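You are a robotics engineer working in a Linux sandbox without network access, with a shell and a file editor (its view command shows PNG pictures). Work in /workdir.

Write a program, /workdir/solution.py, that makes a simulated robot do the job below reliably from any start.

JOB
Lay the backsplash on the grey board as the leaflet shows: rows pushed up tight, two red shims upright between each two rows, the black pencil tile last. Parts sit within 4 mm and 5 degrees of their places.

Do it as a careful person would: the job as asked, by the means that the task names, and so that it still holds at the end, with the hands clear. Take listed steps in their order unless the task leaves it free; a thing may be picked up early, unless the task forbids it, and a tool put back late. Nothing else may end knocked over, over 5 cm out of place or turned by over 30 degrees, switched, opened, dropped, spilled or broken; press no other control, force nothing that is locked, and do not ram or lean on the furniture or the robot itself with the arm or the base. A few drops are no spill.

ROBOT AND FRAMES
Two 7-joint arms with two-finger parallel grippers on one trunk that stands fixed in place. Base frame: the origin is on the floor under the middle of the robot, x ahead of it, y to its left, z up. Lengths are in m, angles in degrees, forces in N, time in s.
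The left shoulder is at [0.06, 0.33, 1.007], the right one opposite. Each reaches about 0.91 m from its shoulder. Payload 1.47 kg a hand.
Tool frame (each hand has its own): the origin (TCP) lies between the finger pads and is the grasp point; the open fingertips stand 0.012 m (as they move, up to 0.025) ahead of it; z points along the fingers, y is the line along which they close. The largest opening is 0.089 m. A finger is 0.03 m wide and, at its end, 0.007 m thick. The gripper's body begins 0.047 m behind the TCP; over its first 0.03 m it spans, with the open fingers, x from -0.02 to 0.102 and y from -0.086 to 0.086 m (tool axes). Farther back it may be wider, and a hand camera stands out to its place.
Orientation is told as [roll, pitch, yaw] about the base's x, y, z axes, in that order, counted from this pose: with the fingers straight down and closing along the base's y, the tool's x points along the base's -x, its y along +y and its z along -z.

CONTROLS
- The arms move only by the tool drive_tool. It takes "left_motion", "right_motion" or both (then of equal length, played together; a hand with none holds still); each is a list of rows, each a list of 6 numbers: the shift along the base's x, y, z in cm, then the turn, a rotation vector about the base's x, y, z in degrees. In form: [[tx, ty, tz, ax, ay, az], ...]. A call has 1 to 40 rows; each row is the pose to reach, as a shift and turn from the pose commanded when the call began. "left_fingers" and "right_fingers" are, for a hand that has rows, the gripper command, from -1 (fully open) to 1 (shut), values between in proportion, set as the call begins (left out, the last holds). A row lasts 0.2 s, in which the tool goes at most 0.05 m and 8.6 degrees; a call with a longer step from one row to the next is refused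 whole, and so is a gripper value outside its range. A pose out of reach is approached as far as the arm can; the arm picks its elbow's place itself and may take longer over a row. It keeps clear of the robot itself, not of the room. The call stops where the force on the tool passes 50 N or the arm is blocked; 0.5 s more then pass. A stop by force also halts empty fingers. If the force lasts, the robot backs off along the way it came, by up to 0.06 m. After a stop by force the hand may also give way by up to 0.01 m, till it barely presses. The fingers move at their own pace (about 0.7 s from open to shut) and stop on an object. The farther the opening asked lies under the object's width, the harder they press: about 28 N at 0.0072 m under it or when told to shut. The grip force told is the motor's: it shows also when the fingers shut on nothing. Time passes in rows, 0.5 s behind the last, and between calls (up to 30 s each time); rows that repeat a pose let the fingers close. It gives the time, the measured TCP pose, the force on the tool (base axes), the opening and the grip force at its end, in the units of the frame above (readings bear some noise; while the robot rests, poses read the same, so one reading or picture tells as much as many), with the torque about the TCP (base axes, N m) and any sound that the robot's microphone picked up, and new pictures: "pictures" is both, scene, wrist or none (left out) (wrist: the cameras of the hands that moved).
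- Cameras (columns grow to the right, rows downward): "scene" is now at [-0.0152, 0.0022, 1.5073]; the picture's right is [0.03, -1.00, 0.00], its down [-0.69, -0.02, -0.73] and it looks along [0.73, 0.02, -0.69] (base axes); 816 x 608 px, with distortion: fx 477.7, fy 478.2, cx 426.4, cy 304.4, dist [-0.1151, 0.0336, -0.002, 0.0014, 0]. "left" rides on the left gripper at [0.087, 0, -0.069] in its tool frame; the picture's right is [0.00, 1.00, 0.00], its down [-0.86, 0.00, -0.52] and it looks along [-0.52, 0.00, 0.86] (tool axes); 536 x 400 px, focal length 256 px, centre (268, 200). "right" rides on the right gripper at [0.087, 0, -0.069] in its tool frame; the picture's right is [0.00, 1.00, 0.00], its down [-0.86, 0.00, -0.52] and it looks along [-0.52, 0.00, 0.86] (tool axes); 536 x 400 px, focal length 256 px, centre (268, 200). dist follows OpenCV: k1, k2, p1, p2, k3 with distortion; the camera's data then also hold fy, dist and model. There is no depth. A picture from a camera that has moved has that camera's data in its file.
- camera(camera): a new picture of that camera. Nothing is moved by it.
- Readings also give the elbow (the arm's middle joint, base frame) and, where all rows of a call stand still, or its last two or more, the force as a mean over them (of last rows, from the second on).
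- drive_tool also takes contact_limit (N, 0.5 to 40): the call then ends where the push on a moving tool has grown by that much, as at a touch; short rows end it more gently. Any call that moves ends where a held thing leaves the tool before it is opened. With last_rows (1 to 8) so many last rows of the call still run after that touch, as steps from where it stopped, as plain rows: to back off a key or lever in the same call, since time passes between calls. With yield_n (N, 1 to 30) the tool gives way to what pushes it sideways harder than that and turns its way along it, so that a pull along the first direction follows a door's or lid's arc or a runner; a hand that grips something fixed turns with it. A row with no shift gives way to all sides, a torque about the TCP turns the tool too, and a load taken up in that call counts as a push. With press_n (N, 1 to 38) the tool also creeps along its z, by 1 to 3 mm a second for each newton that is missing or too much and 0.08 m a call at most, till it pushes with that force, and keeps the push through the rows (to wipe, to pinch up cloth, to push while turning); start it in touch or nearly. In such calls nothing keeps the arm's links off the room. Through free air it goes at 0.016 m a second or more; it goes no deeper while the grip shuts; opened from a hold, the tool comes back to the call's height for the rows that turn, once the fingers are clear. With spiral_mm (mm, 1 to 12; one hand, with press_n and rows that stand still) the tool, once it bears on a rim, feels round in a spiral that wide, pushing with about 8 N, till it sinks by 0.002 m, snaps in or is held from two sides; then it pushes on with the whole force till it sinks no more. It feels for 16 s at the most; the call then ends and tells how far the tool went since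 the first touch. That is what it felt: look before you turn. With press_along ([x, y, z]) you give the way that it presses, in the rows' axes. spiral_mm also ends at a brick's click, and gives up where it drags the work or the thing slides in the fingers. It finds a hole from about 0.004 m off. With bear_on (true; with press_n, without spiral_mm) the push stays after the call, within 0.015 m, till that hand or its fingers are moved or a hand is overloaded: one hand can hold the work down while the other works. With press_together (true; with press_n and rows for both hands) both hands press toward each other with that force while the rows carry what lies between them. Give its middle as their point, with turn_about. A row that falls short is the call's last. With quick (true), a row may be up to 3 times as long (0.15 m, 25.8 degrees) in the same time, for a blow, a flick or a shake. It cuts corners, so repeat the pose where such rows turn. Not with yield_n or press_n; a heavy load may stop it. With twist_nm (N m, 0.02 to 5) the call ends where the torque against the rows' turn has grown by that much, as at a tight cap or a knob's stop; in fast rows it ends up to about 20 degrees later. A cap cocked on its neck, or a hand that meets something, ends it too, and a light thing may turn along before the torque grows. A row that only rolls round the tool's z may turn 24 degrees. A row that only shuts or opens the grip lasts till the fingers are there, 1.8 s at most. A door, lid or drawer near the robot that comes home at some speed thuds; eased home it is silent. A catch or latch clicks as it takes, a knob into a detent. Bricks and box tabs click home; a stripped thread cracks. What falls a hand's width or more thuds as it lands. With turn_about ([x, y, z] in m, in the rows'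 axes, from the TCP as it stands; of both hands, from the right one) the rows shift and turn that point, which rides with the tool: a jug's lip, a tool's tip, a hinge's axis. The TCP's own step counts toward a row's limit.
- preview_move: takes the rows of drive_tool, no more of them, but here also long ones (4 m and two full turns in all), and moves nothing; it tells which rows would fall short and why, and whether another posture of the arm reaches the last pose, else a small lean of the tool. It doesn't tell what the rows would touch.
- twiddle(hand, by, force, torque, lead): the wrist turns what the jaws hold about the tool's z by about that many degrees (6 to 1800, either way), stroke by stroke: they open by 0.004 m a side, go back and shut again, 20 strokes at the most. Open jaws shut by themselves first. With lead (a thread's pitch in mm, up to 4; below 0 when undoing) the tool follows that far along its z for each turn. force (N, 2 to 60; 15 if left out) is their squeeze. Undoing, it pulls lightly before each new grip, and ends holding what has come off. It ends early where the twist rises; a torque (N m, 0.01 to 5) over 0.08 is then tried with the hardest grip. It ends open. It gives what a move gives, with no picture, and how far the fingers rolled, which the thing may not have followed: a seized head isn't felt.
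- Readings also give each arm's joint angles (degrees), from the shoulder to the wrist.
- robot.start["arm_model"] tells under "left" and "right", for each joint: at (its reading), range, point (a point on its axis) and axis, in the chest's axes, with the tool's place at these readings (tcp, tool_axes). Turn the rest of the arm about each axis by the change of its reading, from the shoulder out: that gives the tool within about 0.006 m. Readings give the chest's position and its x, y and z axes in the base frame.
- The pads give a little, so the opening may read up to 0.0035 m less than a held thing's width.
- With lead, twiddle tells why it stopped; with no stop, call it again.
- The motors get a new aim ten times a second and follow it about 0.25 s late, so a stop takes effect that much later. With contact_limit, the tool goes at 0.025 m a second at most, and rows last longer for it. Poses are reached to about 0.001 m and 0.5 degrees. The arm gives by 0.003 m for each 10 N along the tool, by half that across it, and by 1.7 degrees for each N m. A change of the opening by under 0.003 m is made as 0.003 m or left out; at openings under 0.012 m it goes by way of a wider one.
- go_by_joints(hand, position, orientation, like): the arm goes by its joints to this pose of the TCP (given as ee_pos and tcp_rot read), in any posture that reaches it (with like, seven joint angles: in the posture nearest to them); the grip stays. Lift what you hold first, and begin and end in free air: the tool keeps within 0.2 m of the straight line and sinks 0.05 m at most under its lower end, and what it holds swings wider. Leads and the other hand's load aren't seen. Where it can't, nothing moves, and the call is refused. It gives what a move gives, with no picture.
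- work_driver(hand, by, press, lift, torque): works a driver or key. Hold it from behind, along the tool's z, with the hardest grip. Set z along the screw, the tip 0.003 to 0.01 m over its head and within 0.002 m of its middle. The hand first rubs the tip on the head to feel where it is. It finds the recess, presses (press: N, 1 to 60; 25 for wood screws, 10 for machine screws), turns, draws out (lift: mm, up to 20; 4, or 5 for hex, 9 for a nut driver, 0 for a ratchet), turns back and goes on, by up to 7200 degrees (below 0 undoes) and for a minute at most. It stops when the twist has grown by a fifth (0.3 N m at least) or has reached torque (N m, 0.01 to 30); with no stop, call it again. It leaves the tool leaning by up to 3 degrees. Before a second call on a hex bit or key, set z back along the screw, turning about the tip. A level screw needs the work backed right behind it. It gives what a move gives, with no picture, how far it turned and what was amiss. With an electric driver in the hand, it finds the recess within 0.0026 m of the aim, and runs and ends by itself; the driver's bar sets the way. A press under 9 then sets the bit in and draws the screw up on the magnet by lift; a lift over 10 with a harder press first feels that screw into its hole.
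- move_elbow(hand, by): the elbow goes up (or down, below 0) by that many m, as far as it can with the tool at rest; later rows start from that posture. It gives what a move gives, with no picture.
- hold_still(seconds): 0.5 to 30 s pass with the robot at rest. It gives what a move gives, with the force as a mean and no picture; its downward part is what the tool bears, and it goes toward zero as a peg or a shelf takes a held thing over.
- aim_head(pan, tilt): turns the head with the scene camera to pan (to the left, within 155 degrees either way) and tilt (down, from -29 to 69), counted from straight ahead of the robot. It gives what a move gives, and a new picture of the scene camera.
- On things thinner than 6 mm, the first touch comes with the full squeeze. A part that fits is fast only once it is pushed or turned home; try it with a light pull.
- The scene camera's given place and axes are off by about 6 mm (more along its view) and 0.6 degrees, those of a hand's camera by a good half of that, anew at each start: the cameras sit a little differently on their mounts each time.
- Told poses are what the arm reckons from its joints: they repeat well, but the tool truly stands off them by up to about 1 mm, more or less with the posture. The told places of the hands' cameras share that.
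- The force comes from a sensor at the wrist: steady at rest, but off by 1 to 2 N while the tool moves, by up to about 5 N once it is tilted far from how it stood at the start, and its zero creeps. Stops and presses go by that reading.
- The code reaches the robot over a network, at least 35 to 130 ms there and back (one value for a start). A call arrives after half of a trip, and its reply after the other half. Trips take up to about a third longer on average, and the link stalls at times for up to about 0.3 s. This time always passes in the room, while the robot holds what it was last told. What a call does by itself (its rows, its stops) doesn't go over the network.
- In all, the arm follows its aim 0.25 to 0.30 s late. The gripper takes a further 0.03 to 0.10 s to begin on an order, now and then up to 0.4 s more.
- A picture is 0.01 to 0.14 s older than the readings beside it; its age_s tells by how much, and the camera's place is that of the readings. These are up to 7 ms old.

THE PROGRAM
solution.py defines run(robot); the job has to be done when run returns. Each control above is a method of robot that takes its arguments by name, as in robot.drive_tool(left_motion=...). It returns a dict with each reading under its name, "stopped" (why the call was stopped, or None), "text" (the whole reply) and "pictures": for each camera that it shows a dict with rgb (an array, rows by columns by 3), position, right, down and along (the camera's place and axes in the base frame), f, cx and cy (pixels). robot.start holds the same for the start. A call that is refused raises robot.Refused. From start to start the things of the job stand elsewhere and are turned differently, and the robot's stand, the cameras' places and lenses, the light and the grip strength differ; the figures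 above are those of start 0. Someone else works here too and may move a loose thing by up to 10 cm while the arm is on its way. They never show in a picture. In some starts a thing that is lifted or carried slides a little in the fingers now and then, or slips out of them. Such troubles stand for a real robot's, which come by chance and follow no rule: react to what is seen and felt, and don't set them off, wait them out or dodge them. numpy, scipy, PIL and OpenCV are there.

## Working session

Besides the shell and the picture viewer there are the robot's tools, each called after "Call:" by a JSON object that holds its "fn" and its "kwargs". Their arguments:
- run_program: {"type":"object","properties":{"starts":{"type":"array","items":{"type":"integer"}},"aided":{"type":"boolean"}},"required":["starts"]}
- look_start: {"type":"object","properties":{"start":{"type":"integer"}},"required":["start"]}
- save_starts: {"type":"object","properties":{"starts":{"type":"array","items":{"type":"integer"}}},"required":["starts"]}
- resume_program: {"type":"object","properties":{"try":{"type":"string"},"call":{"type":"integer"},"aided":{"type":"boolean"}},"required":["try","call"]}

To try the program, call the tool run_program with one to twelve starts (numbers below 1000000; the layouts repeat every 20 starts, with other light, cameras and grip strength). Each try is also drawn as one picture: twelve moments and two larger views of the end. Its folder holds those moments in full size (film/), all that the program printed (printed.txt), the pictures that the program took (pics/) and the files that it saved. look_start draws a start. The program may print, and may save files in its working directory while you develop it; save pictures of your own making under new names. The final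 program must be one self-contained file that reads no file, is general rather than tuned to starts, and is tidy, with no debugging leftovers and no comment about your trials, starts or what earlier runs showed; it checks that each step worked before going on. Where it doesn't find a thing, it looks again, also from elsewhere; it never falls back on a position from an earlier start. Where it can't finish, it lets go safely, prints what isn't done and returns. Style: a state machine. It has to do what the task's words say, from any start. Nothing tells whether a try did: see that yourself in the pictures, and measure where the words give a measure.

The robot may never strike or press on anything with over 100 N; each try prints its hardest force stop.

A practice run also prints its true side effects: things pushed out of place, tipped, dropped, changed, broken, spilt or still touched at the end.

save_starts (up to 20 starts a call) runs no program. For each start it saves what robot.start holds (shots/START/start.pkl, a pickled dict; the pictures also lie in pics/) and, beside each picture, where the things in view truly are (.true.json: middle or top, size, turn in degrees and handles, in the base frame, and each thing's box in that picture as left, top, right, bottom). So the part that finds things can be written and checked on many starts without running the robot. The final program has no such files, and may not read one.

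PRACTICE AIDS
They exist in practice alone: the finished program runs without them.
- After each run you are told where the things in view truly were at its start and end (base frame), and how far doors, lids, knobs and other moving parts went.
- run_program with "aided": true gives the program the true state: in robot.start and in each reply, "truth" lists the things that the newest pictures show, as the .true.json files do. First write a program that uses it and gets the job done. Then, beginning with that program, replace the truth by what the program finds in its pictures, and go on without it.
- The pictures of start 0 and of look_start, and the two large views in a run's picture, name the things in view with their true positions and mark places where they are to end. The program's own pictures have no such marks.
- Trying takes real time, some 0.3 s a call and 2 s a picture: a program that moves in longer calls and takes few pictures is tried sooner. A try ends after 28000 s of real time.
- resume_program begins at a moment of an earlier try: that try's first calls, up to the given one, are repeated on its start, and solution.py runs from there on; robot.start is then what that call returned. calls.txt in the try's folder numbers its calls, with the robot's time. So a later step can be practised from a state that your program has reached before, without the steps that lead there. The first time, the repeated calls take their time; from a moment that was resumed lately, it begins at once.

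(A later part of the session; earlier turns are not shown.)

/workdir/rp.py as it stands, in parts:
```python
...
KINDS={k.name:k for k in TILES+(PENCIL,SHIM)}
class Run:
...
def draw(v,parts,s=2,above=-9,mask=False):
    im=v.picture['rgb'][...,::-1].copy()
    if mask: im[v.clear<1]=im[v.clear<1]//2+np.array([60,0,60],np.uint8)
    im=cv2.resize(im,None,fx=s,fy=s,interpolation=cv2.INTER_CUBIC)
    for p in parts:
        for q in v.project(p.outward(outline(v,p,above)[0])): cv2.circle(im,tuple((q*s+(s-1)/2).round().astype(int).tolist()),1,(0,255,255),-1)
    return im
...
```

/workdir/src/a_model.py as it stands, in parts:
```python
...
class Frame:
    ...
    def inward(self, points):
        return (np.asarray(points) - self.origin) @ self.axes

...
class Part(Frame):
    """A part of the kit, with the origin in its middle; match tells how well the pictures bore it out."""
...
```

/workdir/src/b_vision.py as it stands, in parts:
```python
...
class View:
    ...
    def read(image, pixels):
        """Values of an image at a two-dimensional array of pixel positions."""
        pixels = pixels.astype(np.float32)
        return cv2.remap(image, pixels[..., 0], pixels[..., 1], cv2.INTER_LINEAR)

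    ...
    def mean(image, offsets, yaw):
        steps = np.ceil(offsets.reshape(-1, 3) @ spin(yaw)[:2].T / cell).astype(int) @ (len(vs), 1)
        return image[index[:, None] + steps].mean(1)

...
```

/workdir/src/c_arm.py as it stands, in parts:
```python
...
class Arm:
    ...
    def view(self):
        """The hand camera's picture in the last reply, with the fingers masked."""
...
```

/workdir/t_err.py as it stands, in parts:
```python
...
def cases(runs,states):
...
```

```bash
cd /workdir && python3 - <<'E'
exec(open('t_err.py').read().split("if __name__")[0])
E_=collections.defaultdict(list)
for r,R,f,t in cases(['12.%d'%s for s in (21,23,25,26,28,29)],['check']):
    o=f['out'][0]; b=R.board; tr=b.inward(np.array(t['centre']))*1000; e=b.inward(o)*1000-tr
    E_[f['kind'],int(round(tr[0]/27.2)),int(round(tr[1]/27.5))].append((*e[:2],tr[1]-27.5*round(tr[1]/27.5)))
for k in sorted(E_,key=lambda k:k[1:]):
    a=np.array(E_[k]); print(k,len(a),'mean',a.mean(0).round(1),'sd',a.std(0).round(1),'max',abs(a).max(0).round(1))
R=Run('12.21'); fs=[f for f in R.fits if f['state']=='check']; n=fs[-1]['views'][0]
ps=[Part(f['out'][0],f['out'][1],KINDS[f['kind']]) for f in fs if f['views'][0]==n]
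cv2.imwrite('v/a.png',draw(R.view(n),ps,3)[:900,200:1400])
E
```

```text
('blue half tile', 1, -4) 30 mean [0.8 0.4 0.2] sd [0.9 0.8 0.5] max [2.4 1.7 0.8]
('green tile', 1, -1) 30 mean [ 0.  -1.6 -0.7] sd [0.8 0.8 1.2] max [1.4 2.6 2.3]
('white tile', 1, 3) 30 mean [-1.2  0.8 -0.5] sd [1.  0.6 1.3] max [3.1 1.8 2.3]
('shim', 2, -4) 24 mean [ 0.4  0.7 -0.2] sd [0.6 1.  1.2] max [1.5 2.1 1.9]
('shim', 2, 4) 8 mean [-1.   0.4  0.2] sd [0.3 0.8 1.1] max [1.4 1.5 1.3]
('white tile', 3, -3) 24 mean [0.1 0.2 0.2] sd [0.8 0.7 1. ] max [1.3 1.5 1.6]
('white tile', 3, 1) 24 mean [-0.3  0.5  1. ] sd [1.  0.9 1.1] max [2.  2.2 2.7]
('green half tile', 3, 4) 24 mean [-0.2  0.6 -0.2] sd [1.1 0.5 0.5] max [2.1 1.5 1.4]
('shim', 4, -4) 18 mean [ 0.2  0.9 -0.4] sd [0.6 1.1 0.9] max [1.4 2.6 2. ]
('shim', 4, 4) 18 mean [ 0.3  0.6 -0.2] sd [1.1 0.7 0.9] max [2.4 1.7 1.4]
('green half tile', 5, -4) 18 mean [ 0.9  0.5 -0.5] sd [0.8 1.1 0.8] max [2.  2.3 2. ]
('white tile', 5, -1) 18 mean [ 0.2  0.6 -1. ] sd [0.9 0.8 1. ] max [1.5 2.1 2.5]
('blue tile', 5, 3) 18 mean [ 0.   0.5 -0.2] sd [1.1 0.8 0.7] max [2.  1.9 1.5]
('shim', 6, 4) 8 mean [-0.   1.1  0.1] sd [0.6 1.4 1.1] max [1.1 3.8 2. ]
('white tile', 7, -3) 12 mean [0.3 0.6 0.1] sd [0.7 1.1 1.1] max [1.2 2.  1.7]
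('blue tile', 7, 1) 12 mean [ 0.7  0.7 -0.1] sd [1.3 0.7 0.8] max [2.5 1.5 1.7]
('white half tile', 7, 4) 12 mean [ 0.1  1.5 -0.9] sd [1.2 0.9 1. ] max [2.3 2.7 3.2]
```

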